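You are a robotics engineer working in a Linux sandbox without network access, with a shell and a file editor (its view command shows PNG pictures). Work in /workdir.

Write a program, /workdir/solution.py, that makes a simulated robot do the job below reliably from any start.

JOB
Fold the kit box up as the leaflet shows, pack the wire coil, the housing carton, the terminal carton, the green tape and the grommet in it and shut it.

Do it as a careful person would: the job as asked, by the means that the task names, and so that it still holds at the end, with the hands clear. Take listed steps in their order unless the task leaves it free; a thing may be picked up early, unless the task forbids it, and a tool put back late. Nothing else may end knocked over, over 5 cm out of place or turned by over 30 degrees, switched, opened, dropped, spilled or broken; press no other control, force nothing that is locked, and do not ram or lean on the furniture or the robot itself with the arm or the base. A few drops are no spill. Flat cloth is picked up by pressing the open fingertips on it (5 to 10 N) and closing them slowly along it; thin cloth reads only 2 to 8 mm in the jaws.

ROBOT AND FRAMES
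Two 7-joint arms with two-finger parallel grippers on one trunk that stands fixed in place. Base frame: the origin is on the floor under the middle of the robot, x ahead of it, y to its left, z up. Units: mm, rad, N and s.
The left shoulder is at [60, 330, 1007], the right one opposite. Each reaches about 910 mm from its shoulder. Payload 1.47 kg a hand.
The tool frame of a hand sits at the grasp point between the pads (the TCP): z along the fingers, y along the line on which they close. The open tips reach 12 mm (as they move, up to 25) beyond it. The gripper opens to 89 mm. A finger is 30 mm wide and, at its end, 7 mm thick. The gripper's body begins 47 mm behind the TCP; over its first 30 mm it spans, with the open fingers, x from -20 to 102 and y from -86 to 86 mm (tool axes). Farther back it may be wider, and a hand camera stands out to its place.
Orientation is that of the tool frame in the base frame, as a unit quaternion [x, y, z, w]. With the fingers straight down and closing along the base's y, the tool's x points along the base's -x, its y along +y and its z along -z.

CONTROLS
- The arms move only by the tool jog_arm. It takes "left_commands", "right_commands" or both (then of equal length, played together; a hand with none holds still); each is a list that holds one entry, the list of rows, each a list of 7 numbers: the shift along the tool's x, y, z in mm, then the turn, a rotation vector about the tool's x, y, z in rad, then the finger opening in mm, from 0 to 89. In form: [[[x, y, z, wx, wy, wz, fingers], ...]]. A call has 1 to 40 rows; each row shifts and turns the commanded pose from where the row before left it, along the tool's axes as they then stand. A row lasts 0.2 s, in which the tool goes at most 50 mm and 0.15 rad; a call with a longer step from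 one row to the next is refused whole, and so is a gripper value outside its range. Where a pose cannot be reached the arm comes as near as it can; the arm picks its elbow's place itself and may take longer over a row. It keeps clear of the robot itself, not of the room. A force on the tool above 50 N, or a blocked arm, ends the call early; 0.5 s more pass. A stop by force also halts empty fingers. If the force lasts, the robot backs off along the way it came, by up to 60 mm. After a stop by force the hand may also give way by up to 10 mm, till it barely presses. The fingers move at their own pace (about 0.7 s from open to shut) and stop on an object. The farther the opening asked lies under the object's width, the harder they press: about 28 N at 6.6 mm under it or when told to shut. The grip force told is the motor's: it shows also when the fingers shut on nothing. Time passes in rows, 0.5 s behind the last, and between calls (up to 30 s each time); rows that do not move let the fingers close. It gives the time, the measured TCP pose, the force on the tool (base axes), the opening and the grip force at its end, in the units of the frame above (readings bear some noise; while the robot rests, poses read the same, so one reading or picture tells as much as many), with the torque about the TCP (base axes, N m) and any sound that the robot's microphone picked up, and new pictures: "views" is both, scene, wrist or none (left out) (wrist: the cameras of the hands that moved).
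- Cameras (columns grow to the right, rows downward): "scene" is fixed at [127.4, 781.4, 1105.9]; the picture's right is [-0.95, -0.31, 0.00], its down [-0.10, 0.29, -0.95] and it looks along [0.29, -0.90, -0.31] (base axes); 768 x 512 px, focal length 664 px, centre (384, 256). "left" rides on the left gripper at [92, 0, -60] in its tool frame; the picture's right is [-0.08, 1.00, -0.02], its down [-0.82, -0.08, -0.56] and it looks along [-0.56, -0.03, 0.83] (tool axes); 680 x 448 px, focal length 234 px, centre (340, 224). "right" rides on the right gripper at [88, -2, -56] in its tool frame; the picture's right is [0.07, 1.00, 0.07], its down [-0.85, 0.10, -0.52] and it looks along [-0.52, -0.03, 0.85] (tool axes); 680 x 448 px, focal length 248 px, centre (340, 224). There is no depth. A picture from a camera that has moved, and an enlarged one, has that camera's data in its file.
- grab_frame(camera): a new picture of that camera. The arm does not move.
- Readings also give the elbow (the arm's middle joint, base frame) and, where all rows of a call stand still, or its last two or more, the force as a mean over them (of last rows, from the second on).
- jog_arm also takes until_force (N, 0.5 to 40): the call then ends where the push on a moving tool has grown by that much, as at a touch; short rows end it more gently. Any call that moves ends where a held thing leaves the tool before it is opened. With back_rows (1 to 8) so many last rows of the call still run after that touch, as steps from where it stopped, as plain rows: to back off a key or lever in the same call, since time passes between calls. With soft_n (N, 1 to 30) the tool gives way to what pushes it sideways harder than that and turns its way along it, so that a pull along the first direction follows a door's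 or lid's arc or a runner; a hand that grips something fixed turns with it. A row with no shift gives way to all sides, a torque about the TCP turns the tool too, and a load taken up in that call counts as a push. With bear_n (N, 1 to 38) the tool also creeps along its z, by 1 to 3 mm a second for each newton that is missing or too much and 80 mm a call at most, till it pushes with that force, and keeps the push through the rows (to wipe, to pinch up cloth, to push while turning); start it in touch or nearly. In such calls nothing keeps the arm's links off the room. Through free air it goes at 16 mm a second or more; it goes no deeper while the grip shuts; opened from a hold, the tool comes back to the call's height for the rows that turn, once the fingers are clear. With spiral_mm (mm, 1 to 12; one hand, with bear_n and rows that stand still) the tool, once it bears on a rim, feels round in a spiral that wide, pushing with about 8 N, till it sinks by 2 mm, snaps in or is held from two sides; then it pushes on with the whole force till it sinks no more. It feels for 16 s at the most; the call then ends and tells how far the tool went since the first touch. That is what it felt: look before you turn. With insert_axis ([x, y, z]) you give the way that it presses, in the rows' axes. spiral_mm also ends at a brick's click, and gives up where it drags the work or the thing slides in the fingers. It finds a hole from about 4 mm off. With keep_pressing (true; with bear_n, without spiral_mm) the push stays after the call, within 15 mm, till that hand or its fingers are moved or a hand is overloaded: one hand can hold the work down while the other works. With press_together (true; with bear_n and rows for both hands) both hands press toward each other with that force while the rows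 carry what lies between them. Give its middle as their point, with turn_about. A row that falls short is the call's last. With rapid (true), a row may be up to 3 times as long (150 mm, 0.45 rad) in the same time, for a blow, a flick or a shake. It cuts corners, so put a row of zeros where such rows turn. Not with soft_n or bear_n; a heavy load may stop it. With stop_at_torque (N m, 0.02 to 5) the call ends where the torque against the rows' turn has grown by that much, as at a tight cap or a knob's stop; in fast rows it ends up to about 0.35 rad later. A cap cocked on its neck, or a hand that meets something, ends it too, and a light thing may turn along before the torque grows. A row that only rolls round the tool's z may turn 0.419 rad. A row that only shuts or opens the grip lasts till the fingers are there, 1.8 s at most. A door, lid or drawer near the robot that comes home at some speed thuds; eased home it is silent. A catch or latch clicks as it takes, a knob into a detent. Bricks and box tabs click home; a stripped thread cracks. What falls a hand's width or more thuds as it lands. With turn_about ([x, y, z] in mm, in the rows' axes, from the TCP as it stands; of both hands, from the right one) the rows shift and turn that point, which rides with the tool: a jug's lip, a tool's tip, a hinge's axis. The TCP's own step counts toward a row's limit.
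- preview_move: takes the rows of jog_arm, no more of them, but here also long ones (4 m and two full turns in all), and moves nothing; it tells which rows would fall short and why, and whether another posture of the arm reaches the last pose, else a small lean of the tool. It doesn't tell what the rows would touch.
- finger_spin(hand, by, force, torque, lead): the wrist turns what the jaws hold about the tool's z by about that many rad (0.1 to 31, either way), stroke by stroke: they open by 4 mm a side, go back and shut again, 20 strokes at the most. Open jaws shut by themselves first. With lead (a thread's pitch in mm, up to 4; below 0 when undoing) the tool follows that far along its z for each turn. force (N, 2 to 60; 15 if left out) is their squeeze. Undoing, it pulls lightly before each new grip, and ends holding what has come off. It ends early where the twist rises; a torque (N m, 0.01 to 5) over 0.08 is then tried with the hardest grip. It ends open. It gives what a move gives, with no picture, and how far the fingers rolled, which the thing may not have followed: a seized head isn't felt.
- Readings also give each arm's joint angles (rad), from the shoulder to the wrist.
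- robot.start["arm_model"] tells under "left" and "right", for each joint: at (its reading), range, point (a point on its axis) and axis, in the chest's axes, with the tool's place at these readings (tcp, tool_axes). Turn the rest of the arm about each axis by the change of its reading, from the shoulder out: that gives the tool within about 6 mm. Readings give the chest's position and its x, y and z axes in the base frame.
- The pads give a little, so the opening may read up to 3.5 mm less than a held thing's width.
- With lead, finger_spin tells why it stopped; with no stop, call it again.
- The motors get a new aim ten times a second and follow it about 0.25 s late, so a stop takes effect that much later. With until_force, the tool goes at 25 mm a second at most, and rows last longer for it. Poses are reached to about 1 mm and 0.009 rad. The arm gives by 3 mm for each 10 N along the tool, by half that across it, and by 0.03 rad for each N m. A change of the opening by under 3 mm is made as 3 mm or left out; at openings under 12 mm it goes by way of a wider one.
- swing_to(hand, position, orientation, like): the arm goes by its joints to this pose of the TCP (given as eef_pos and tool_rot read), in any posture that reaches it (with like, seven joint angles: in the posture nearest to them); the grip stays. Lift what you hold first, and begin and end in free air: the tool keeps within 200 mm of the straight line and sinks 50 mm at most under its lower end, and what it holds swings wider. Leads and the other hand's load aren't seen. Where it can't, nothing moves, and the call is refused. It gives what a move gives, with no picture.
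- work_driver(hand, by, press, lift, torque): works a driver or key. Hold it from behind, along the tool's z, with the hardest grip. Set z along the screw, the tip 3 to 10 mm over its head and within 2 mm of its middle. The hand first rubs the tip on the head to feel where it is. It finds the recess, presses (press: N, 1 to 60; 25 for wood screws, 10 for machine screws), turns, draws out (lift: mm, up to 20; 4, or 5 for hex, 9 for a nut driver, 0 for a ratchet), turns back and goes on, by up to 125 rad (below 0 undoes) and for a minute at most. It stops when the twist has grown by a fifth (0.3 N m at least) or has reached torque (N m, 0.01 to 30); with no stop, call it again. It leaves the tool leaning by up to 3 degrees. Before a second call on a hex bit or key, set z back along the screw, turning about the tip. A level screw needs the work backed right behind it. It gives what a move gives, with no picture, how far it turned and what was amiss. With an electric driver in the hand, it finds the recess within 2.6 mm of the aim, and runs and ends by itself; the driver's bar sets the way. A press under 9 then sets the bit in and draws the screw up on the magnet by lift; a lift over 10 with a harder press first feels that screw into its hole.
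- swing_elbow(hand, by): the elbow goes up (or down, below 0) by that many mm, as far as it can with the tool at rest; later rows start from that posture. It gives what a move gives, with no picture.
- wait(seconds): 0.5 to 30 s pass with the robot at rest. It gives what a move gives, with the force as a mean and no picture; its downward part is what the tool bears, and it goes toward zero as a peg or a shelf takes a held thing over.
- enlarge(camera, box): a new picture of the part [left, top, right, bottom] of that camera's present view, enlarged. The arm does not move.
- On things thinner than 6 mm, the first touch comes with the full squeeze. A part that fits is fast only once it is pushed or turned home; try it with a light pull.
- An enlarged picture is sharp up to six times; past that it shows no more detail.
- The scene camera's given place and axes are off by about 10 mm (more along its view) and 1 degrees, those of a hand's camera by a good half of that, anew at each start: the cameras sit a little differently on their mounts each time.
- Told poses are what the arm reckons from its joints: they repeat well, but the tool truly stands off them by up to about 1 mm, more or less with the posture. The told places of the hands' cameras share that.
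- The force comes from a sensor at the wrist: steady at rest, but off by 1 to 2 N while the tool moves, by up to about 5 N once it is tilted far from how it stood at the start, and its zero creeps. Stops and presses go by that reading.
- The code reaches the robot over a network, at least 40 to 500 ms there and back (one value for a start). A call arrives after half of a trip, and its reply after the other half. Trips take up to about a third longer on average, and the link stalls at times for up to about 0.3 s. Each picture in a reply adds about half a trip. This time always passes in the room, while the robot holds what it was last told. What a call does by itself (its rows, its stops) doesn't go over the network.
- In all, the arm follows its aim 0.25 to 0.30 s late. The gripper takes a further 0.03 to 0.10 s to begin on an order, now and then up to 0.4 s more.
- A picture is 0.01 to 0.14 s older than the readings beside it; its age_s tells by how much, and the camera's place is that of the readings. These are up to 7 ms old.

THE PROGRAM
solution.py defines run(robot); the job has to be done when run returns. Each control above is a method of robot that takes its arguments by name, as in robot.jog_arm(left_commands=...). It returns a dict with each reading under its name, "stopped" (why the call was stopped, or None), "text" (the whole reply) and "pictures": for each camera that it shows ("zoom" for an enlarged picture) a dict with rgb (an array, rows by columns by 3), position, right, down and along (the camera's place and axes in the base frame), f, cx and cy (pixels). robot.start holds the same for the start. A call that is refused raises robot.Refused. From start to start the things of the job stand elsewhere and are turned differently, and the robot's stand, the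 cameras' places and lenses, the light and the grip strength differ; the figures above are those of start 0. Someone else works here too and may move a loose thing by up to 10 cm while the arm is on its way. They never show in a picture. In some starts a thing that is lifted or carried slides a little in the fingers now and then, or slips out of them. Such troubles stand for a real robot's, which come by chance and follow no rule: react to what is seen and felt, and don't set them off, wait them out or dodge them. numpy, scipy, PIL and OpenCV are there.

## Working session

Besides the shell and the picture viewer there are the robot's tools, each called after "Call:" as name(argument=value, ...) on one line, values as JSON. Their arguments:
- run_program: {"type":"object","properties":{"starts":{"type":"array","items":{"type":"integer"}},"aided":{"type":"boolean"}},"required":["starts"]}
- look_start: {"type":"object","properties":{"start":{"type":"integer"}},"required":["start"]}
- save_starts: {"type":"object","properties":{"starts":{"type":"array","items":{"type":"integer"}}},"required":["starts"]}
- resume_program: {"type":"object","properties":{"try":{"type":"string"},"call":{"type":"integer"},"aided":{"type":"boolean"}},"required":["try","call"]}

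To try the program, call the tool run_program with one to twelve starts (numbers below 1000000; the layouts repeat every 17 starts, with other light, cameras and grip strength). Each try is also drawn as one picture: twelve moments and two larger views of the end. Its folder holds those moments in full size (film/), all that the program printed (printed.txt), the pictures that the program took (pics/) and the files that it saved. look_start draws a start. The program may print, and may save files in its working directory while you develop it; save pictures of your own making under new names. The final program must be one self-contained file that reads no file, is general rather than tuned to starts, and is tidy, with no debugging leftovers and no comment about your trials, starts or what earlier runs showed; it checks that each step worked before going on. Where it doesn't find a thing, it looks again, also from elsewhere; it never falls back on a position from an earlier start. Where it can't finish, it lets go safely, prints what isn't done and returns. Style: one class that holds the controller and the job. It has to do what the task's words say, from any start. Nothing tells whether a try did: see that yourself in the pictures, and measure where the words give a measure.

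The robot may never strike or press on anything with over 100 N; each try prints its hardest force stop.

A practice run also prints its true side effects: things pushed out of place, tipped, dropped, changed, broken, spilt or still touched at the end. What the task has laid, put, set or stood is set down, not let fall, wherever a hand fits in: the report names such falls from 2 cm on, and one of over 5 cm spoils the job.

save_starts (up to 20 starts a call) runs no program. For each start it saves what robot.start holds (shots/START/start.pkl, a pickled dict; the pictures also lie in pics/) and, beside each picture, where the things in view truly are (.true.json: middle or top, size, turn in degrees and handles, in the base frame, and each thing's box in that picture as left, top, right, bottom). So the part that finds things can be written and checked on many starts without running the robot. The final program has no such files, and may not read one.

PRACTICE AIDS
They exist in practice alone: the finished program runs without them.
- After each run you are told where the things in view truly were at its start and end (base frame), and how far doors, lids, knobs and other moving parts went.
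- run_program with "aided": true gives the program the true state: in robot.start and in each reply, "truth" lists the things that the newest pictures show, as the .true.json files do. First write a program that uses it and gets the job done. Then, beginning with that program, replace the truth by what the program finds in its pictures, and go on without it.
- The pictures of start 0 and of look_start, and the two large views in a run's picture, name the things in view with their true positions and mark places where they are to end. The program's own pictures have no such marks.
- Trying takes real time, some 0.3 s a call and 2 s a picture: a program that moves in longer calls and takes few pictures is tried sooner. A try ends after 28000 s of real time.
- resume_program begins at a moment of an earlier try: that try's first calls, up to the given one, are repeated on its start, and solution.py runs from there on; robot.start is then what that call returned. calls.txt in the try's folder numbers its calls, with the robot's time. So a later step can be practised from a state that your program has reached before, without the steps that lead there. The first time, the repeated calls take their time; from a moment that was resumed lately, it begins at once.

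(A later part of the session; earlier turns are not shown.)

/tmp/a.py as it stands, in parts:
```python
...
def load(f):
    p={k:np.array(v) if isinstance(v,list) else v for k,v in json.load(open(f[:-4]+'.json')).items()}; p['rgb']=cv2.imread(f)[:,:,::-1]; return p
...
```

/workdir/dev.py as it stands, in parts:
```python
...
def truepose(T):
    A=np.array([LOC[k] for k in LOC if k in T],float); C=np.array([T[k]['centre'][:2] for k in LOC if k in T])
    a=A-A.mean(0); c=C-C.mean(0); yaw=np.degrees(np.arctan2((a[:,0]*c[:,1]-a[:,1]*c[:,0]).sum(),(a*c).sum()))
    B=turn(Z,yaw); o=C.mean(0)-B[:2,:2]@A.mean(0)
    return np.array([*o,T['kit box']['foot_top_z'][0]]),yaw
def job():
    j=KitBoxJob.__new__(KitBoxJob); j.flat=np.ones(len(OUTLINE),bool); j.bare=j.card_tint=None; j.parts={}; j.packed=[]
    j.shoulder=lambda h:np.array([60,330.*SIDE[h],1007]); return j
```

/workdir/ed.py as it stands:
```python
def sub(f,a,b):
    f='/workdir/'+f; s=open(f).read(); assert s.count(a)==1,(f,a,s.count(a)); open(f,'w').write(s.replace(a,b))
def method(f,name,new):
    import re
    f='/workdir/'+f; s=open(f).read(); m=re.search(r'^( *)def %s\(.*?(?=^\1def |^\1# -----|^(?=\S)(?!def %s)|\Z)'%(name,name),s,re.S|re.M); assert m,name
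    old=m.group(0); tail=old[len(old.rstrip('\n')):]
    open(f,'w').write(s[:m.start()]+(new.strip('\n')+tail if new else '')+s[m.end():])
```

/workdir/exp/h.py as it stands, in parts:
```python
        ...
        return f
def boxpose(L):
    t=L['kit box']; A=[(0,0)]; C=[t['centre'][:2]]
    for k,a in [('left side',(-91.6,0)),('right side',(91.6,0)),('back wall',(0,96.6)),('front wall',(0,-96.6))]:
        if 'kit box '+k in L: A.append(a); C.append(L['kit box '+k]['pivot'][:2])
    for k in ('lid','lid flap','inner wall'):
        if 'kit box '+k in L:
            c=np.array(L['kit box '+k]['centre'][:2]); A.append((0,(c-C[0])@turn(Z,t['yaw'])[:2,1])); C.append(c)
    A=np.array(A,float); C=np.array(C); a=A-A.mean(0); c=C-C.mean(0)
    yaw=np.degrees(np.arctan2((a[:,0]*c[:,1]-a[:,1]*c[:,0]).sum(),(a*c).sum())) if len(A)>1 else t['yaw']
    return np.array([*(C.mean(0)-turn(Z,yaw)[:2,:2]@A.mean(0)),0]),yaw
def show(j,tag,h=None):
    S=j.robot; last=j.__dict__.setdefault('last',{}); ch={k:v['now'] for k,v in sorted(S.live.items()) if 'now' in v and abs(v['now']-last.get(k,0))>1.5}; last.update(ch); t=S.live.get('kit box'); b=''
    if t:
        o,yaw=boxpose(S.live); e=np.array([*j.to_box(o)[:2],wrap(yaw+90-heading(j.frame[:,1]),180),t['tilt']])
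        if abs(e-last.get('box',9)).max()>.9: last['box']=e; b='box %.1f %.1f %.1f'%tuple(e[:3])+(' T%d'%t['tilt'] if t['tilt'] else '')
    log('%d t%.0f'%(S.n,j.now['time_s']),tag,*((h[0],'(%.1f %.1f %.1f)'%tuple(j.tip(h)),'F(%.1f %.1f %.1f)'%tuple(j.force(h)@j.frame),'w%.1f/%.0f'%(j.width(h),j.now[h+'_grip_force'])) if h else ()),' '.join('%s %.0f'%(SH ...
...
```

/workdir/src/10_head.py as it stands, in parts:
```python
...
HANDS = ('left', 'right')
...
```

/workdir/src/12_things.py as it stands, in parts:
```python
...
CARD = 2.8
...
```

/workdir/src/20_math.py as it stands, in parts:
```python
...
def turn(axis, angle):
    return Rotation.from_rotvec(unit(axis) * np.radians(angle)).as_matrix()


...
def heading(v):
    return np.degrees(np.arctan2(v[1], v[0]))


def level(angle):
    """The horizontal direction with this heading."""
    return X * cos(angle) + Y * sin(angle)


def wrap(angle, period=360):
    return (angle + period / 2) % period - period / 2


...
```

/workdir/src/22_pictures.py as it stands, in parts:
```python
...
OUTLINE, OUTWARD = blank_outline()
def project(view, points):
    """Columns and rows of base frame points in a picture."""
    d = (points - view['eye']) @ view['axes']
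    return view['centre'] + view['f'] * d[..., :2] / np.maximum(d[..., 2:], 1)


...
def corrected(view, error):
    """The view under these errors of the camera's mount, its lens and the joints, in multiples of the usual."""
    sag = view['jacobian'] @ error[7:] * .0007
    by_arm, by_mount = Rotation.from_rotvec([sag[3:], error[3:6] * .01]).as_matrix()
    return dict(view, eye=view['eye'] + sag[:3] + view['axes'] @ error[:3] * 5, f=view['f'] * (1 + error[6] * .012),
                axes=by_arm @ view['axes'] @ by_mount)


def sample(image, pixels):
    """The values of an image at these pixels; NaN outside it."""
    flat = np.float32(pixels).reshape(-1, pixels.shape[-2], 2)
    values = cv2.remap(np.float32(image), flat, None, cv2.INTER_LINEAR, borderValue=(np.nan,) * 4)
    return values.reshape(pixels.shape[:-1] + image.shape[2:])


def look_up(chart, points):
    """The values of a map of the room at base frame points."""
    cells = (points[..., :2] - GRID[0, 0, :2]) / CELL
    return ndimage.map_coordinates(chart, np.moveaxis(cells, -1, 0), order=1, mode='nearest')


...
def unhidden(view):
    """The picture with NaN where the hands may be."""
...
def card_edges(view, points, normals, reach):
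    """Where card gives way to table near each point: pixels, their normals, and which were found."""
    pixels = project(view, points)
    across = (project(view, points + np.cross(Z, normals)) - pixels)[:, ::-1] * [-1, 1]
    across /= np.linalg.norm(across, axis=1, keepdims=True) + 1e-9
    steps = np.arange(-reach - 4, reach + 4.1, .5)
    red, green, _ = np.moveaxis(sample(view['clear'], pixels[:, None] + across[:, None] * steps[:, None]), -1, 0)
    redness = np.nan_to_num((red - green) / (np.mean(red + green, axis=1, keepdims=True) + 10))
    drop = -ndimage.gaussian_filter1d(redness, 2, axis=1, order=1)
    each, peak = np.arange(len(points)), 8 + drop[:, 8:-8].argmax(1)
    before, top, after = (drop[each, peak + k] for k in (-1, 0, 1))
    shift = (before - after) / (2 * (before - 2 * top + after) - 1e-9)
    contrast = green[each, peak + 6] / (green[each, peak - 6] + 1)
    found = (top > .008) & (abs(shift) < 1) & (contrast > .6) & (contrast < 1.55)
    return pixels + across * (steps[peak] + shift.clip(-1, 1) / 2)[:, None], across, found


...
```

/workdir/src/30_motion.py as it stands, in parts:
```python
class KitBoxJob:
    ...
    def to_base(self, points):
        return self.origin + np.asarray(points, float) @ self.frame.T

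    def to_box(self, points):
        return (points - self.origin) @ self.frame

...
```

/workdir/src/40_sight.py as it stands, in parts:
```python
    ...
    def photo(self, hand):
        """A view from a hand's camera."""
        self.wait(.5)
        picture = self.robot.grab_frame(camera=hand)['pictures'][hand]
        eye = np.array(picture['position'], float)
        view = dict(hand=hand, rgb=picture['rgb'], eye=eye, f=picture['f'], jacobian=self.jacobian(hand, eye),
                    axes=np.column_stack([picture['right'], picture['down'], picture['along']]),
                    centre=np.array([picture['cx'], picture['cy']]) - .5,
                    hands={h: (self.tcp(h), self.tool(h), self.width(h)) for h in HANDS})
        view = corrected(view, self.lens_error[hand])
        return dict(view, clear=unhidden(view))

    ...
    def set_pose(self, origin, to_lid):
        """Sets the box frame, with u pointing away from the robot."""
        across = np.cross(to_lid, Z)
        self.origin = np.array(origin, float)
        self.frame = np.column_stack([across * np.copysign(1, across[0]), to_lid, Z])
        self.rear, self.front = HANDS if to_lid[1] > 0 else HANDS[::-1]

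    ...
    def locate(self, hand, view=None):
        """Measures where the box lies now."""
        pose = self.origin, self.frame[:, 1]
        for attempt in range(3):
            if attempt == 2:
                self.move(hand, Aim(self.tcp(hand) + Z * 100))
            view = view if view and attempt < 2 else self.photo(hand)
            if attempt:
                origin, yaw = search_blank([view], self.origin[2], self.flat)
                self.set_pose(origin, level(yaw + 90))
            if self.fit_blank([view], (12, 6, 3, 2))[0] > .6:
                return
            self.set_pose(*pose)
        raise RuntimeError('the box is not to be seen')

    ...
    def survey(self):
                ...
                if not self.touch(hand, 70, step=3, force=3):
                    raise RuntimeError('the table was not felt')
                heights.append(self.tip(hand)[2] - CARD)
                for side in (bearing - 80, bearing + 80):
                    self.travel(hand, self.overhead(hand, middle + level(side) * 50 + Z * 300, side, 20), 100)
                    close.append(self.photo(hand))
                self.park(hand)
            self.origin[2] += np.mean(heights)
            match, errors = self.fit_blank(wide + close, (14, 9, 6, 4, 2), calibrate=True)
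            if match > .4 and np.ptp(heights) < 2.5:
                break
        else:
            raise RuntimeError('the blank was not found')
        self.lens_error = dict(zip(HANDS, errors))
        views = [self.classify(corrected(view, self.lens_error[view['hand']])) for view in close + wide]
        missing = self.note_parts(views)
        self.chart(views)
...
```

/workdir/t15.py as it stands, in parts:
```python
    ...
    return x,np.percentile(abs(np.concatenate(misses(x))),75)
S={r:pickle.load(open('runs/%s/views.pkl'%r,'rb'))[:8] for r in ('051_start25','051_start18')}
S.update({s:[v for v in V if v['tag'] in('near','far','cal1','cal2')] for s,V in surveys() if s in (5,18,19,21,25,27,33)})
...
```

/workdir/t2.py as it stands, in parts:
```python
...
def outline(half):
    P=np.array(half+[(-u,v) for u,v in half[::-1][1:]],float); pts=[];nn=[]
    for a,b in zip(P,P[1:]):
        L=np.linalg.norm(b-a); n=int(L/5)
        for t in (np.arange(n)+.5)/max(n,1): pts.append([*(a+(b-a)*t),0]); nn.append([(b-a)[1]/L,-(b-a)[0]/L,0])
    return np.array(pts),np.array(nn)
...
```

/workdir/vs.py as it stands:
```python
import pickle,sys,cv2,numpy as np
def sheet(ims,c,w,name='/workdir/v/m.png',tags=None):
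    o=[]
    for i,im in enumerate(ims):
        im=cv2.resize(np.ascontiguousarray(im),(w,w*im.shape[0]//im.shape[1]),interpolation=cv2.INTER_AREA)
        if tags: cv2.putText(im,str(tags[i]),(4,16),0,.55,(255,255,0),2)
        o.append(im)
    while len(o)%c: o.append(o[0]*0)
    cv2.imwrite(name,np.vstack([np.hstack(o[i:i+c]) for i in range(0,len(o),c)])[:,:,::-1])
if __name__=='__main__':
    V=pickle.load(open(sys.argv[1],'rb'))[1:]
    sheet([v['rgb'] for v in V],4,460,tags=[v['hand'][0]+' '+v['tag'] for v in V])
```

```bash
cd /workdir && for s in 19 25; do cut -c1-150 runs/052_start$s/log.txt | grep -v '^  \(File\|  \)\|^Trace'; done; for s in 30 6; do grep -A12 "== lay_out" runs/052_start$s/log.txt | cut -c1-150; done; grep -h "drag\|fit_b" runs/052_start{30,6}/log.txt | cut -c1-120
```

```text
32 t74   fit_blank  0.82  box 0.2 0.5 0.0
32 t74   survey  dz 0.2 [ 719. -567.] [80. 79.] d0.8 err [-0.3 -0.2]  | [651. 190.] [65. 45.] d0.7 err [ 0.  -0.6]  | [ 535. -536.] [68. 53.] d1.2 err
32 t74 == survey  
32 t74   work_pose  [ 532.7 -202.7  734.2] -17 -> [502.7 -97.7 734.2] -5 strain 2  
35 t79   inspect housing carton [652. 191.] [66. 45.] d0.3 err [ 0.5 -0.2]   
39 t88   take housing carton [ 0.   0.  29.5] room31 w45.3 l (-0.6 411.1 6.2) F(-0.1 -0.1 0.5) w44.4/15  
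42 t96   set_down  True dz0.1 l (47.0 493.0 6.1) F(-0.1 -0.0 0.6) w44.4/14  
44 t99   transfer housing carton True [720. 255.] [66. 45.] d0.3 err [0. 0.]   
47 t105   inspect grommet [432.  13.] [41. 41.] d0.0 err [ 0.5 -0.2]   
50 t112   take grommet [ 0.   0.  25.7] room82 w41.2 l (-158.9 176.9 2.5) F(0.1 -0.1 0.3) w42.0/9  
53 t121   set_down  True dz0.6 l (-194.5 497.4 2.6) F(0.0 -0.1 0.6) w42.0/10  
55 t124   transfer grommet True [490. 330.] [41. 41.] d0.0 err [-1.  0.]   
58 t129   fit_blank  1.01  
61 t138     drag r (112.5 -119.5 5.9) F(-0.4 0.4 -0.4) w0.0/16  
62 t140     drag r (114.1 -118.9 2.9) F(-3.4 -2.7 9.3) w0.0/17  
63 t144     drag r (112.1 -115.4 3.4) F(-0.7 2.8 9.2) w0.0/17  box 11.9 -29.4 -0.0
64 t147     drag r (112.0 -119.5 107.8) F(-0.3 0.7 -0.7) w0.0/16  box 10.1 -26.8 0.3
64 t147   drag   
68 t154   fit_blank  1.21  box -0.4 0.4 0.1
71 t163     drag r (113.8 -119.4 6.8) F(-0.1 0.6 0.0) w0.0/19  
72 t165     drag r (114.9 -118.2 2.9) F(-3.9 -2.0 10.7) w0.0/19  box 0.6 -0.3 0.1
73 t167     drag r (115.4 -122.1 3.0) F(0.9 -3.5 7.7) w0.0/18  box 3.3 -7.3 0.3
74 t169     drag r (111.8 -119.4 106.9) F(-0.7 1.0 -0.9) w0.0/18  box 2.3 -5.3 0.5
74 t169   drag   
78 t177   fit_blank  1.20  box -0.4 0.2 0.1
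78 t177 == lay_out  
82 t184   fit_blank  1.22  
85 t194     press l (30.5 10.6 11.1) F(1.9 1.7 29.5) w54.0/9  
86 t195     catch_edge r (-141.0 -6.8 8.5) F(-0.5 0.6 -0.2) w49.6/0  
87 t197     catch_edge r (-141.5 -5.8 3.2) F(-0.1 0.3 0.0) w49.6/0  
88 t199     catch_edge r (-158.9 -6.8 -0.2) F(-11.2 1.7 0.2) w49.2/0  
89 t204     fold_side r (-75.1 -3.9 27.2) F(-26.3 -5.4 20.6) w0.0/18 lbe -9 lfe -9 LS 140 box 0.5 -0.3 0.4
90 t215     fold_side r (-74.0 -2.8 25.6) F(-21.1 -1.5 17.0) w0.0/17 lbe -19 lfe -19 LS 143 
   ! 91 stopped in row 3 (right hand): the held thing left the tool; the commanded pose is now the measured one None
91 t217     fold_side r (-92.8 -5.8 38.5) F(-2.8 -0.0 -0.2) w0.0/18 lbe -7 lfe -7 LS 111 
RuntimeError: a move was stopped: stopped in row 3 (right hand): the held thing left the tool; the commanded pose is now the measured one

91 t217 fail l (31.2 9.8 10.9) F(2.9 0.7 27.5) w52.8/6  
[ 0.4  0.7  0.3  1.8  1.1  0.5 -2. ]
91 t217 fail r (-92.8 -5.8 38.5) F(-2.8 -0.0 -0.2) w0.0/18  
[ 0.1  0.2  0.5  2.4 -0.1  0.6  0.7]
33 t69   fit_blank  0.75  box -1.1 0.1 -0.4
33 t69   survey  dz 0.6 [ 734. -229.] [80. 78.] d0.4 err [2.3 1.1]  | [651. 457.] [75. 58.] d0.9 err [-4.6 -5. ]  | [494. 486.] [69. 57.] d1.4 err [ -
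33 t69 == survey  
33 t69   work_pose  [621.7  24.9 739.6] 50 -> [521.7  39.9 739.6] 6 strain 0  
36 t75   fit_blank  0.84  box -4.3 -1.7 -0.3
39 t84     drag r (113.0 -122.5 12.7) F(0.0 -1.3 0.9) w0.0/23  
40 t85     drag r (117.0 -123.9 10.1) F(-2.2 -1.3 6.4) w0.0/22  box -2.6 -4.2 0.0
41 t91     drag r (121.9 -111.5 3.2) F(5.5 4.8 11.5) w0.0/23  box 5.7 0.7 3.8
42 t93     drag r (117.8 -116.3 102.4) F(0.2 -0.6 0.6) w0.0/22  box 2.4 1.0 2.9
42 t93   drag   
46 t101   fit_blank  0.59  box -2.5 -2.0 -0.3
46 t101   fit_blank  0.59  
49 t105   fit_blank  0.63  
52 t117     drag r (113.4 -122.1 5.1) F(0.3 -0.6 1.1) w0.0/19  
53 t118     drag r (114.6 -121.0 3.1) F(-2.4 -3.1 7.9) w0.0/19  
54 t120     drag r (117.1 -116.2 3.3) F(3.0 0.8 10.3) w0.0/19  box -0.4 1.3 0.8
55 t122     drag r (114.4 -116.9 103.5) F(0.4 -0.3 0.6) w0.0/19  box -1.6 1.2 0.5
55 t122   drag   
59 t131   fit_blank  0.62  box -2.7 -1.6 -0.3
59 t131 == lay_out  
63 t138   fit_blank  0.62  
66 t147     press l (29.8 9.7 11.5) F(2.3 1.7 30.1) w52.4/10  
67 t148     catch_edge r (-140.7 -6.8 7.5) F(-0.3 -0.4 0.3) w49.9/0  
68 t150     catch_edge r (-141.3 -6.2 2.9) F(0.1 -0.3 0.7) w49.9/0  
69 t152     catch_edge r (-160.3 -7.2 -0.6) F(-13.3 -0.4 1.1) w49.9/0  box -1.4 -2.1 -0.1
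   ! 70 stopped in row 20 (right hand): the held thing left the tool; the commanded pose is now the measured one None
70 t157     fold_side r (-81.5 -1.2 31.5) F(-9.9 -1.7 4.1) w0.0/23 LS 132 
RuntimeError: a move was stopped: stopped in row 20 (right hand): the held thing left the tool; the commanded pose is now the measured one

70 t157 fail l (32.1 8.6 11.8) F(6.9 1.3 30.0) w50.4/12  
[-0.2  0.6  0.5  2.1  1.   0.4 -2.1]
70 t157 fail r (-81.5 -1.2 31.5) F(-9.9 -1.7 4.1) w0.0/23  
[ 0.6  0.4  0.2  2.1 -0.2  0.6  0.8]
80 t160 == lay_out  
84 t167   fit_blank  1.24  
87 t175     press r (29.2 10.3 11.2) F(1.4 2.7 30.9) w52.4/8  
88 t176     catch_edge l (-139.2 -5.8 8.4) F(-0.4 -1.2 0.4) w49.6/0  
89 t178     catch_edge l (-140.0 -6.2 3.6) F(-0.5 -1.4 0.7) w49.6/0  
90 t180     catch_edge l (-158.4 -6.1 0.3) F(-10.8 -0.8 2.0) w49.6/0  
91 t185     fold_side l (-74.1 -3.5 27.1) F(-27.6 -4.7 21.5) w0.0/22 rbe -11 rfe -11 RS 141 box 1.6 -0.6 -0.4
92 t195     fold_side l (-73.3 -2.3 26.2) F(-24.3 -2.8 18.7) w0.0/22 rbe -17 rfe -17 
   ! 93 stopped in row 3 (left hand): the held thing left the tool; the commanded pose is now the measured one None
93 t197     fold_side l (-93.6 -5.2 37.2) F(-3.6 -1.6 0.6) w0.0/22 rbe -5 rfe -5 RS 109 
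Traceback (most recent call last):
  File "solution.py", line 1201, in play
    (getattr(j,s) if isinstance(s,str) else lambda:s(j))(); name=s if isinstance(s,str) else s.__name__
56 t110 == lay_out  
60 t116   fit_blank  0.96  
63 t125     press l (30.1 10.2 11.2) F(2.3 0.9 30.1) w53.2/8  
64 t126     catch_edge r (-139.6 -5.6 8.0) F(0.1 -0.2 0.3) w49.7/0  
65 t128     catch_edge r (-140.2 -5.9 3.4) F(-0.2 0.1 1.0) w49.7/0  
66 t130     catch_edge r (-158.0 -5.9 0.3) F(-12.0 -1.0 5.1) w50.0/0  
67 t134     fold_side r (-73.5 -4.0 25.8) F(-26.6 -1.7 21.6) w0.0/22 lbe -13 lfe -14 LS 142 box 1.7 -0.9 0.5
68 t145     fold_side r (-72.1 -3.0 24.4) F(-20.0 -0.4 16.3) w0.0/22 lbe -24 lfe -24 LS 145 
   ! 69 stopped in row 3 (right hand): the held thing left the tool; the commanded pose is now the measured one None
69 t146     fold_side r (-91.1 -5.1 37.4) F(-2.7 0.3 1.3) w0.0/22 lbe -10 lfe -10 LS 112 
Traceback (most recent call last):
  File "solution.py", line 1201, in play
    (getattr(j,s) if isinstance(s,str) else lambda:s(j))(); name=s if isinstance(s,str) else s.__name__
33 t66   fit_blank  0.87  box 0.1 0.7 -0.0
60 t116   fit_blank  0.95  
63 t126     drag r (112.6 120.0 6.9) F(0.2 -0.1 0.2) w0.0/21  
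64 t127     drag r (114.9 118.7 3.5) F(-1.4 2.8 7.2) w0.0/22  box 0.2 -0.8 0.0
65 t131     drag r (120.2 115.9 2.8) F(5.1 -0.9 12.8) w0.0/21  box 16.2 -10.6 -1.2
66 t133     drag r (114.8 117.7 99.5) F(0.2 -0.3 -0.1) w0.0/21  box 11.7 -9.9 -1.7
66 t133   drag   
70 t140   fit_blank  1.22  box 0.5 0.0 -0.0
73 t148     drag r (112.9 120.9 5.5) F(0.3 -0.2 0.2) w0.0/23  
74 t149     drag r (114.2 119.1 2.3) F(-2.6 3.5 9.5) w0.0/22  
75 t151     drag r (117.4 115.4 2.7) F(3.5 -1.7 11.3) w0.0/22  box 6.0 -5.6 -0.9
76 t153     drag r (113.4 118.2 102.1) F(0.4 0.1 -0.3) w0.0/22  box 3.9 -4.5 -0.9
76 t153   drag   
80 t160   fit_blank  1.23  box 0.4 0.0 0.1
84 t167   fit_blank  1.24  
33 t63   fit_blank  0.92  box 0.7 0.7 -0.0
36 t69   fit_blank  0.96  box 0.1 -0.3 -0.1
39 t76     drag r (113.0 -120.0 6.1) F(0.3 0.4 0.2) w0.0/23  
40 t78     drag r (113.5 -119.3 3.5) F(-4.5 -3.3 11.3) w0.0/23  
41 t81     drag r (114.5 -114.4 3.4) F(-0.3 3.3 10.4) w0.0/22  box 5.7 -18.4 -2.1
42 t83     drag r (112.9 -119.4 108.0) F(0.3 0.2 0.0) w0.0/22  box 3.3 -14.6 -1.0
42 t83   drag   
46 t90   fit_blank  0.96  box 0.1 -0.6 0.0
49 t98     drag r (114.2 -119.9 6.4) F(0.2 -0.0 0.2) w0.0/23  
50 t99     drag r (115.1 -119.6 3.3) F(-3.9 -3.4 10.9) w0.0/22  
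51 t101     drag r (115.2 -123.1 3.6) F(-0.1 -4.3 8.3) w0.0/23  box 1.9 -6.6 -0.2
52 t103     drag r (112.7 -120.1 108.7) F(-0.1 -0.2 -0.1) w0.0/23  box 0.7 -4.3 -0.0
52 t103   drag   
56 t110   fit_blank  0.97  box 0.1 -0.5 0.0
60 t116   fit_blank  0.96  
```

```bash
cd /workdir && python3 - <<'E'
from ed import *
method('src/40_sight.py','fit_blank','''
    def fit_blank(self, views, reaches, trust):
        """Fits the box frame and the cameras' errors, smaller the more they are trusted, to the flat outline.

        Returns the share of the visible outline that matches in the worst view, and the errors.
        """
        origin, frame = self.origin, self.frame

        def model(x, view):
            view = corrected(view, x[3:].reshape(2, -1)[HANDS.index(view['hand'])])
            R = turn(Z, x[2]) @ frame
            points, normals = origin + [*x[:2], 0] + OUTLINE[self.flat] @ R.T, OUTWARD[self.flat] @ R.T
            points[:, 2] += CARD * (np.sum((view['eye'] - points) * normals, 1) < 0)
            return view, points, normals

        def misses(x):
            return [np.sum((pixels - project(*model(x, view)[:2])) * across, 1)[found]
                    for view, (pixels, across, found) in zip(views, edges)]

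        def costs(x):
            return np.r_[np.arcsinh(np.concatenate(misses(x)) / .4), x[:3] / 50, x[3:] * trust]

        x = np.zeros(31)
        for reach in reaches:
            edges = [card_edges(*model(x, view), reach) for view in views]
            x = optimize.least_squares(costs, x, max_nfev=20).x
        self.set_pose(origin + [*x[:2], 0], turn(Z, x[2]) @ frame[:, 1])
        on_table = look_up(self.inland, self.to_base(OUTLINE[self.flat])) > 10
        due = [np.sum(np.isfinite(sample(view['clear'], edge[0])[:, 0]) & on_table) for view, edge in zip(views, edges)]
        return min(np.sum(abs(miss) < 1.5) / max(n, 40) for miss, n in zip(misses(x), due)), x[3:].reshape(2, -1)
''')
sub('src/40_sight.py','calibrate=True)','trust=2)')
sub('src/40_sight.py','(12, 6, 3, 2))[0]','(12, 6, 3, 2), trust=5)[0]')
E
cat > t16.py <<'E'
from dev import *
exec(open('exp/h.py').read().split('def boxpose')[1].split('def show')[0].join(['def boxpose','']))
c0=corrected
for r in ('052_start25','052_start19','052_start30','052_start6'):
  W=pickle.load(open('runs/%s/views.pkl'%r,'rb')); st=pickle.load(open('runs/%s/state_survey.pkl'%r,'rb')); print(r)
  for v in W: v['clear']=unhidden(v)
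  L=[c0(v,-st['lens_error'][v['hand']]) for v in W[8:] if v['hands'][v['hand']][1][2,2]>-.85 and 'kit box' in v['truth']]
  for sj in ([1]*7,[1,1,2,2,5,5,1],[3]*7):
    S=np.r_[[1]*7,sj]; corrected=lambda v,e:c0(v,e*S)
    j=job(); j.inland=st['inland']; j.set_pose(st['origin'],st['frame'][:,1]); m,err=j.fit_blank(W[:8],(14,9,6,4,2),2); print(' ',sj,'%.2f'%m,(err*S*.7)[0,7:].round(1),end='\n    ')
    for trust in (100,5):
      for v in L[:2]+L[-1:]:
        o,yaw=boxpose(v['truth']); o[2]=j.origin[2]; j.set_pose(o,level(yaw+90))
        m,e=j.fit_blank([corrected(v,err[HANDS.index(v['hand'])])],(12,6,3,2),trust); print('%.2f'%m,j.to_box(o)[:2].round(1),'%.1f'%wrap(yaw+90-heading(j.frame[:,1])),end='; ')
      print(end='| ')
    print()
E
python3 t16.py
```

```text
052_start25
  [1, 1, 1, 1, 1, 1, 1] 0.84 [ 1.  -0.7 -0.2  1.4 -5.9 -0.6 -0. ]
    0.83 [-4.3 -1.7] -0.3; 0.59 [-2.5 -2. ] -0.3; 0.62 [-2.7 -1.7] -0.3; | 0.86 [-4.8  2.9] -0.5; 0.60 [-1.5 -0.8] -0.3; 0.61 [-2.4  0.5] -0.3; | 
  [1, 1, 2, 2, 5, 5, 1] 0.84 [  1.   -0.7  -0.4   2.7 -29.5  -2.9  -0. ]
    0.78 [-5.9 -2.7] 0.3; 0.59 [ 6.  -9.8] 0.9; 0.60 [ 6.6 -9.3] 1.0; | 0.84 [-4.7  2.9] 0.3; 0.60 [ 6.2 -8.9] 0.9; 0.60 [ 6.5 -8.1] 0.9; | 
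  [3, 3, 3, 3, 3, 3, 3] 0.84 [  3.1  -2.1  -0.6   4.1 -17.7  -1.8  -0. ]
    0.76 [-2.6 -2.3] 0.2; 0.60 [ 3.3 -5. ] 0.4; 0.59 [ 3.5 -4.6] 0.5; | 0.86 [-3.1  2.7] 0.0; 0.59 [ 3.7 -4. ] 0.4; 0.59 [ 3.6 -3.4] 0.4; | 
052_start19
  [1, 1, 1, 1, 1, 1, 1] 0.97 [-0.2 -0.4  0.  -0.5  0.4 -0.2 -0. ]
    1.01 [-0.1  0.2] 0.1; 1.21 [-0.4  0.4] 0.1; 1.23 [-0.2  0.1] 0.2; | 0.99 [0.  2.4] 0.1; 1.22 [-0.4  1.8] 0.1; 1.25 [-0.1  2. ] 0.1; | 
  [1, 1, 2, 2, 5, 5, 1] 0.97 [-0.2 -0.4  0.  -1.   2.  -1.1 -0. ]
    1.00 [-1.2  0.5] 0.0; 1.19 [-1.7  0.6] -0.0; 1.22 [-1.5  0.3] 0.1; | 0.99 [-0.9  2.6] -0.0; 1.22 [-1.5  2. ] 0.0; 1.23 [-1.1  2.1] 0.1; | 
  [3, 3, 3, 3, 3, 3, 3] 0.97 [-0.5 -1.1  0.  -1.5  1.2 -0.6 -0. ]
    0.96 [-1.5 -0.2] 0.0; 1.13 [-2.1  0.1] -0.0; 1.13 [-1.8 -0.2] 0.1; | 0.98 [-1.1  2.3] 0.0; 1.22 [-1.7  1.8] 0.0; 1.24 [-1.3  1.9] 0.1; | 
052_start30
  [1, 1, 1, 1, 1, 1, 1] 0.87 [ 0.4 -0.2  0.2  0.3 -1.   0.4 -0.1]
    0.95 [0.5 0. ] -0.1; 1.23 [0.5 0.1] -0.0; 1.25 [ 0.4 -0.1] 0.1; | 0.94 [0.3 0.9] -0.1; 1.22 [0.2 0.7] 0.0; 1.24 [0.2 0.7] 0.1; | 
  [1, 1, 2, 2, 5, 5, 1] 0.87 [ 0.4 -0.2  0.5  0.6 -5.   1.9 -0.1]
    0.95 [0.8 0.8] -0.0; 1.23 [0.5 0.9] 0.0; 1.24 [0.4 0.7] 0.1; | 0.94 [0.6 1.2] -0.0; 1.22 [0.1 1.1] 0.1; 1.24 [0.2 1. ] 0.2; | 
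  [3, 3, 3, 3, 3, 3, 3] 0.87 [ 1.2 -0.6  0.7  1.  -3.   1.1 -0.2]
    0.95 [1.1 0.8] -0.1; 1.23 [0.9 0.8] -0.1; 1.24 [0.8 0.6] 0.1; | 0.94 [0.9 1.5] -0.1; 1.22 [0.6 1.3] -0.0; 1.24 [0.6 1.2] 0.1; | 
052_start6
  [1, 1, 1, 1, 1, 1, 1] 0.92 [-0.2 -0.   0.   0.4  1.  -0.6 -0. ]
    0.96 [ 0.1 -0.4] -0.1; 0.96 [ 0.1 -0.6] 0.0; 0.96 [ 0.1 -0.3] 0.0; | 0.96 [0.1 1.6] -0.1; 0.96 [-0.2  1.4] -0.0; 0.96 [-0.1  1.5] 0.0; | 
  [1, 1, 2, 2, 5, 5, 1] 0.92 [-0.2 -0.   0.1  0.8  4.8 -2.8 -0. ]
    0.96 [-1.7  0.5] -0.3; 0.96 [-1.6  0.1] -0.2; 0.96 [-1.5  0.5] -0.2; | 0.96 [-1.6  1.8] -0.3; 0.96 [-1.8  1.5] -0.2; 0.96 [-1.6  1.7] -0.2; | 
  [3, 3, 3, 3, 3, 3, 3] 0.92 [-0.5 -0.   0.1  1.2  2.9 -1.7 -0. ]
    0.96 [-0.5  0.1] -0.2; 0.96 [-0.5 -0.3] -0.1; 0.96 [-0.4  0. ] -0.1; | 0.96 [-0.5  1.6] -0.2; 0.96 [-0.8  1.3] -0.1; 0.96 [-0.6  1.5] -0.1; | 
```

```bash
cd /workdir && cat > t17.py <<'E'
from dev import *
import dev
exec(open('exp/h.py').read().split('def boxpose')[1].split('def show')[0].join(['def boxpose','']))
c0=corrected; r='052_start25'
W=pickle.load(open('runs/%s/views.pkl'%r,'rb')); st=pickle.load(open('runs/%s/state_survey.pkl'%r,'rb'))
for v in W: v['clear']=unhidden(v)
W=W[:8]+[c0(v,-st['lens_error'][v['hand']]) for v in W[8:]]; ims=[]; j=job(); print(st['lens_error'])
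for k,v in enumerate(W):
    if v['hand']=='left' and k<10:
        T={}
        for w in (W[:8] if k<9 else [v]): T.update(w['truth'])
        o,yaw=truepose(T); j.set_pose(o,level(yaw+90)); e=st['lens_error']['left'].copy()
        v=c0(v,e); P=j.to_base(OUTLINE); N=OUTWARD@j.frame.T; P[:,2]+=CARD*(((v['eye']-P)*N).sum(1)<0)
        px,ac,ok=card_edges(v,P,N,6); q=project(v,P); im=v['rgb'].copy()
        for a,b,k in zip(q,px,ok): cv2.line(im,tuple(a.astype(int)),tuple((a+(b-a)*8*k).astype(int)),(255,0,0) if k else (0,0,255),1)
        ims.append(im)
sheet(ims,3,640)
E
python3 t17.py
```

```text
{'left': array([ 0.25, -0.21, -0.4 , -0.43, -0.56, -0.09,  1.16,  1.5 , -0.98, -0.3 ,  1.93, -8.44, -0.83, -0.02]), 'right': array([ 0.29,  0.54,  1.66,  0.92,  0.53, -0.71, -1.1 ,  1.15, -0.32,  0.37,  0.71, -1.76, -0.7 , -0.05])}
```

View /workdir/v/m.png

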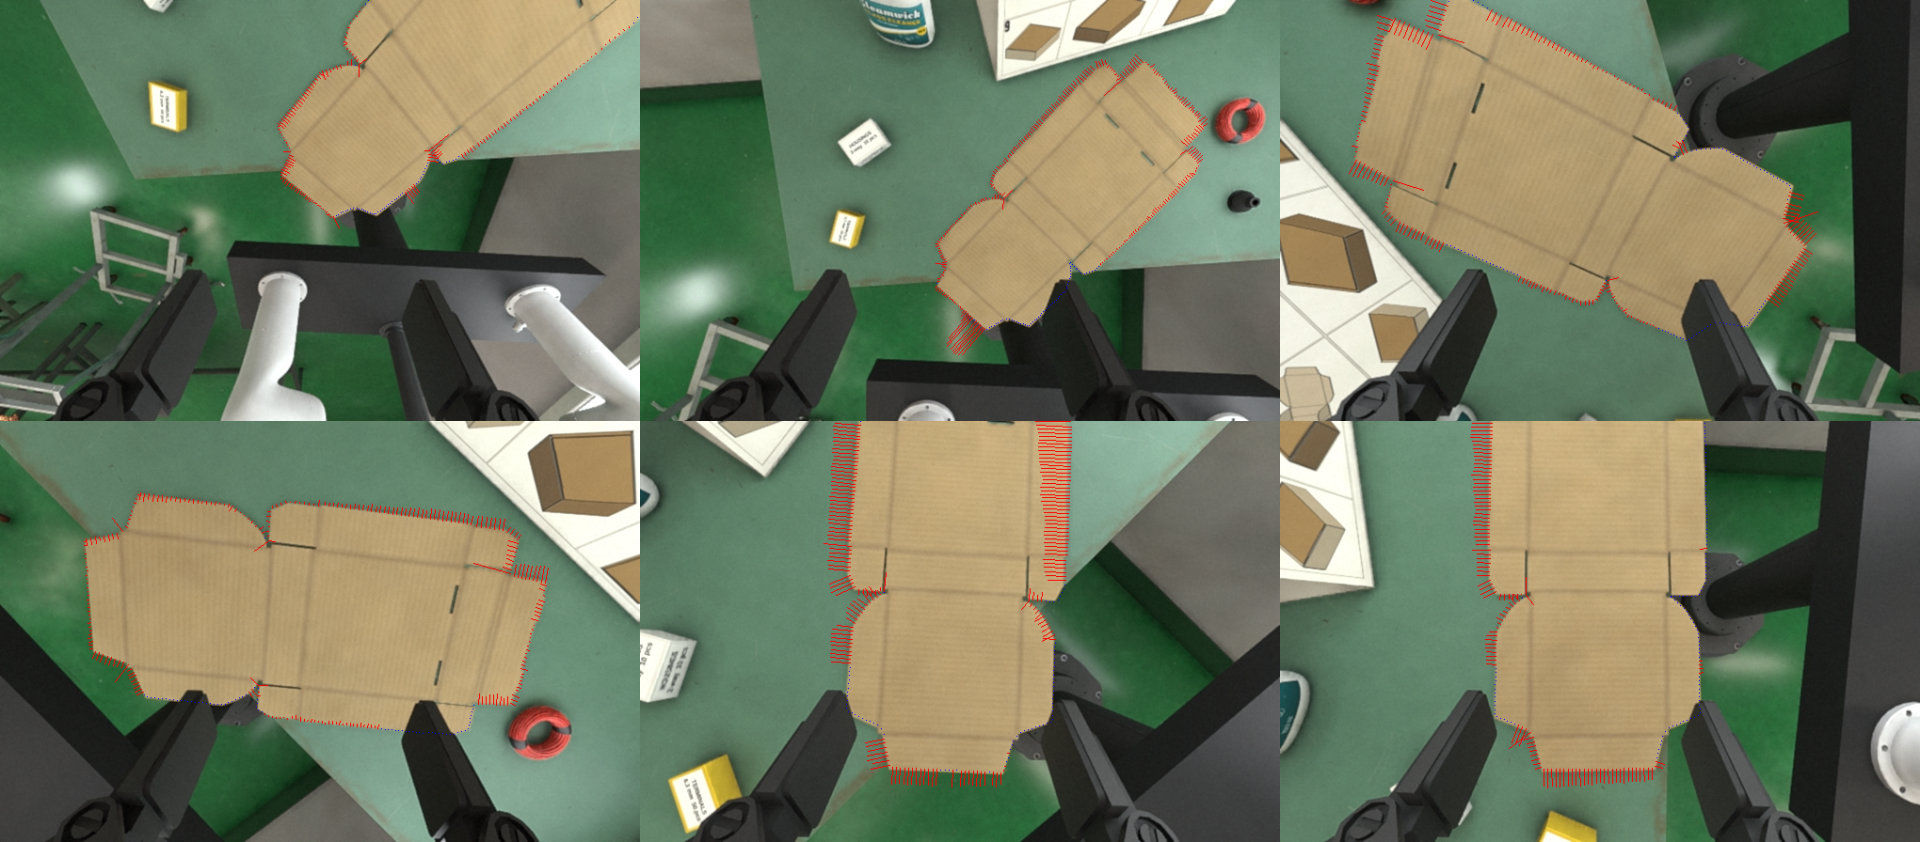

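```bash
cd /workdir && python3 - <<'E'
from ed import *
sub('src/22_pictures.py','''    contrast = green[each, peak + 6] / (green[each, peak - 6] + 1)
    found = (top > .008) & (abs(shift) < 1) & (contrast > .6) & (contrast < 1.55)
''','''    found = (top > .008) & (abs(shift) < 1)
''')
E
cat > t16.py <<'E'
from dev import *
import dev
exec(open('exp/h.py').read().split('def boxpose')[1].split('def show')[0].join(['def boxpose','']))
c0=corrected
def mk(sj,share):
    def c(v,e):
        J=v['jacobian'].copy(); tcp=v['hands'][v['hand']][0]; rot=np.cross(J[3:].T,v['eye']-tcp).T; J[:3]=rot+share*(J[:3]-rot)
        return c0(dict(v,jacobian=J),e*np.r_[[1]*7,sj])
    return c
for r in ('052_start25','052_start19','052_start30','052_start6'):
  W=pickle.load(open('runs/%s/views.pkl'%r,'rb')); st=pickle.load(open('runs/%s/state_survey.pkl'%r,'rb')); print(r)
  for v in W: v['clear']=unhidden(v)
  L=[c0(v,-st['lens_error'][v['hand']]) for v in W[8:] if v['hands'][v['hand']][1][2,2]>-.85 and 'kit box' in v['truth']]
  for sj,share in (([1]*7,1),([1,1,2,2,5,5,1],1),([5]*7,1),([5]*7,0),([5]*7,.3)):
    dev.corrected=c=mk(sj,share)
    j=job(); j.inland=st['inland']; j.set_pose(st['origin'],st['frame'][:,1]); m,err=j.fit_blank(W[:8],(14,9,6,4,2),2); rs=[]
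    for v in W[:8]:
        v=c(v,err[HANDS.index(v['hand'])]); P=j.to_base(OUTLINE); N=OUTWARD@j.frame.T; P[:,2]+=CARD*(((v['eye']-P)*N).sum(1)<0); px,ac,ok=card_edges(v,P,N,3); rs+=list(abs(((px-project(v,P))*ac).sum(1))[ok])
    print(' ',sj[0],sj[4],share,'%.2f'%np.percentile(rs,75),(err[0,7:]*sj*.7).round(1),end=' ')
    for v in L[:1]+L[-1:]:
        o,yaw=boxpose(v['truth']); o[2]=j.origin[2]; j.set_pose(o,level(yaw+90))
        m,e=j.fit_blank([c(v,err[HANDS.index(v['hand'])])],(12,6,3,2),100); print('%.2f'%m,j.to_box(o)[:2].round(1),'%.1f'%wrap(yaw+90-heading(j.frame[:,1])),end='; ')
    print()
E
python3 t16.py
```

```text
052_start25
  1 1 1 0.45 [ 1.2 -1.1 -0.3  1.4 -6.2 -0.5 -0. ] 1.00 [-4.4 -1.5] -0.5; 0.95 [-2.4 -1.5] -0.3; 
  1 5 1 0.38 [ 1.6 -1.9 -0.5  2.8 -8.7 -1.3 -0. ] 1.02 [-4.3 -1.7] -0.4; 0.97 [-1.6 -2.3] -0.3; 
  5 5 1 0.35 [ 5.9 -6.  -2.6  5.2 -9.4 -2.1 -0.3] 1.02 [-3.1 -0.2] -0.3; 0.98 [-1.7 -1.3] -0.3; 
  5 5 0 0.40 [ 10.9  -6.1   2.1   3.2 -10.    1.4   0.5] 0.98 [-3.3 -1. ] -0.1; 0.89 [-1.3 -2.2] 0.0; 
  5 5 0.3 0.37 [ 12.4  -6.9  -2.3   3.6 -11.2   0.2   0.1] 1.02 [-2.2  0.2] -0.1; 0.95 [-1.4 -1.2] 0.0; 
052_start19
  1 1 1 0.27 [-0.2 -0.3 -0.  -0.5  0.3 -0.2 -0. ] 1.05 [-0.   0.1] 0.1; 1.44 [-0.1  0.1] 0.2; 
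  1 5 1 0.27 [-0.1 -0.2 -0.1 -0.7  0.5 -0.2 -0. ] 1.05 [-0.1  0.3] 0.1; 1.44 [-0.2  0.2] 0.2; 
  5 5 1 0.27 [-0.9 -0.3  0.4 -0.8  0.4  0.2 -0.1] 1.05 [-0.1  0.1] 0.1; 1.44 [-0.2  0.1] 0.2; 
  5 5 0 0.26 [ 2.9 -2.1 -1.  -0.9  0.8 -0.  -0.1] 1.05 [-0.1  0.4] 0.2; 1.44 [-0.2  0.4] 0.2; 
  5 5 0.3 0.27 [ 1.1 -0.4 -0.8 -1.9  0.5  0.1 -0.2] 1.05 [-0.1  0.4] 0.1; 1.44 [-0.3  0.3] 0.2; 
052_start30
  1 1 1 0.22 [ 0.4 -0.2  0.2  0.3 -1.   0.4 -0.1] 0.97 [0.5 0.1] -0.1; 1.50 [0.4 0.1] 0.1; 
  1 5 1 0.22 [ 0.3 -0.4  1.1  0.5 -2.   0.9 -0.1] 0.97 [0.5 0. ] -0.0; 1.50 [0.3 0.1] 0.2; 
  5 5 1 0.22 [-0.1 -2.   1.9  2.  -2.5  0.3 -1.1] 0.97 [ 0.5 -0.1] 0.0; 1.50 [ 0.3 -0. ] 0.2; 
  5 5 0 0.20 [ 4.9 -2.2  1.2  1.1 -1.5  0.1 -0.8] 0.97 [-1.  -0.3] 0.1; 1.49 [-1.2 -0.1] 0.3; 
  5 5 0.3 0.21 [ 5.  -1.7  0.7  1.2 -2.  -0.2 -0.9] 0.97 [-0.3 -0.7] 0.1; 1.50 [-0.4 -0.6] 0.3; 
052_start6
  1 1 1 0.26 [-0.2 -0.   0.   0.4  1.  -0.6 -0. ] 0.96 [ 0.1 -0.4] -0.1; 0.96 [ 0.1 -0.3] 0.0; 
  1 5 1 0.25 [-0.2 -0.2 -0.1  1.2  1.5 -1.1 -0. ] 0.95 [ 0.  -0.5] -0.1; 0.96 [ 0.1 -0.4] -0.0; 
  5 5 1 0.24 [-2.1 -2.1  1.9  3.2  1.5 -1.2 -0.1] 0.96 [ 0.7 -0.2] -0.1; 0.96 [ 0.7 -0.3] -0.0; 
  5 5 0 0.27 [ 1.3 -4.3 -0.9  2.9  1.7 -1.6 -0.3] 0.96 [-0.7 -0. ] -0.1; 0.96 [-0.6  0.4] 0.0; 
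  5 5 0.3 0.26 [-0.  -3.2  0.9  4.   1.8 -2.1 -0.1] 0.96 [0.1 0.1] -0.1; 0.96 [0.1 0.1] -0.0; 
```

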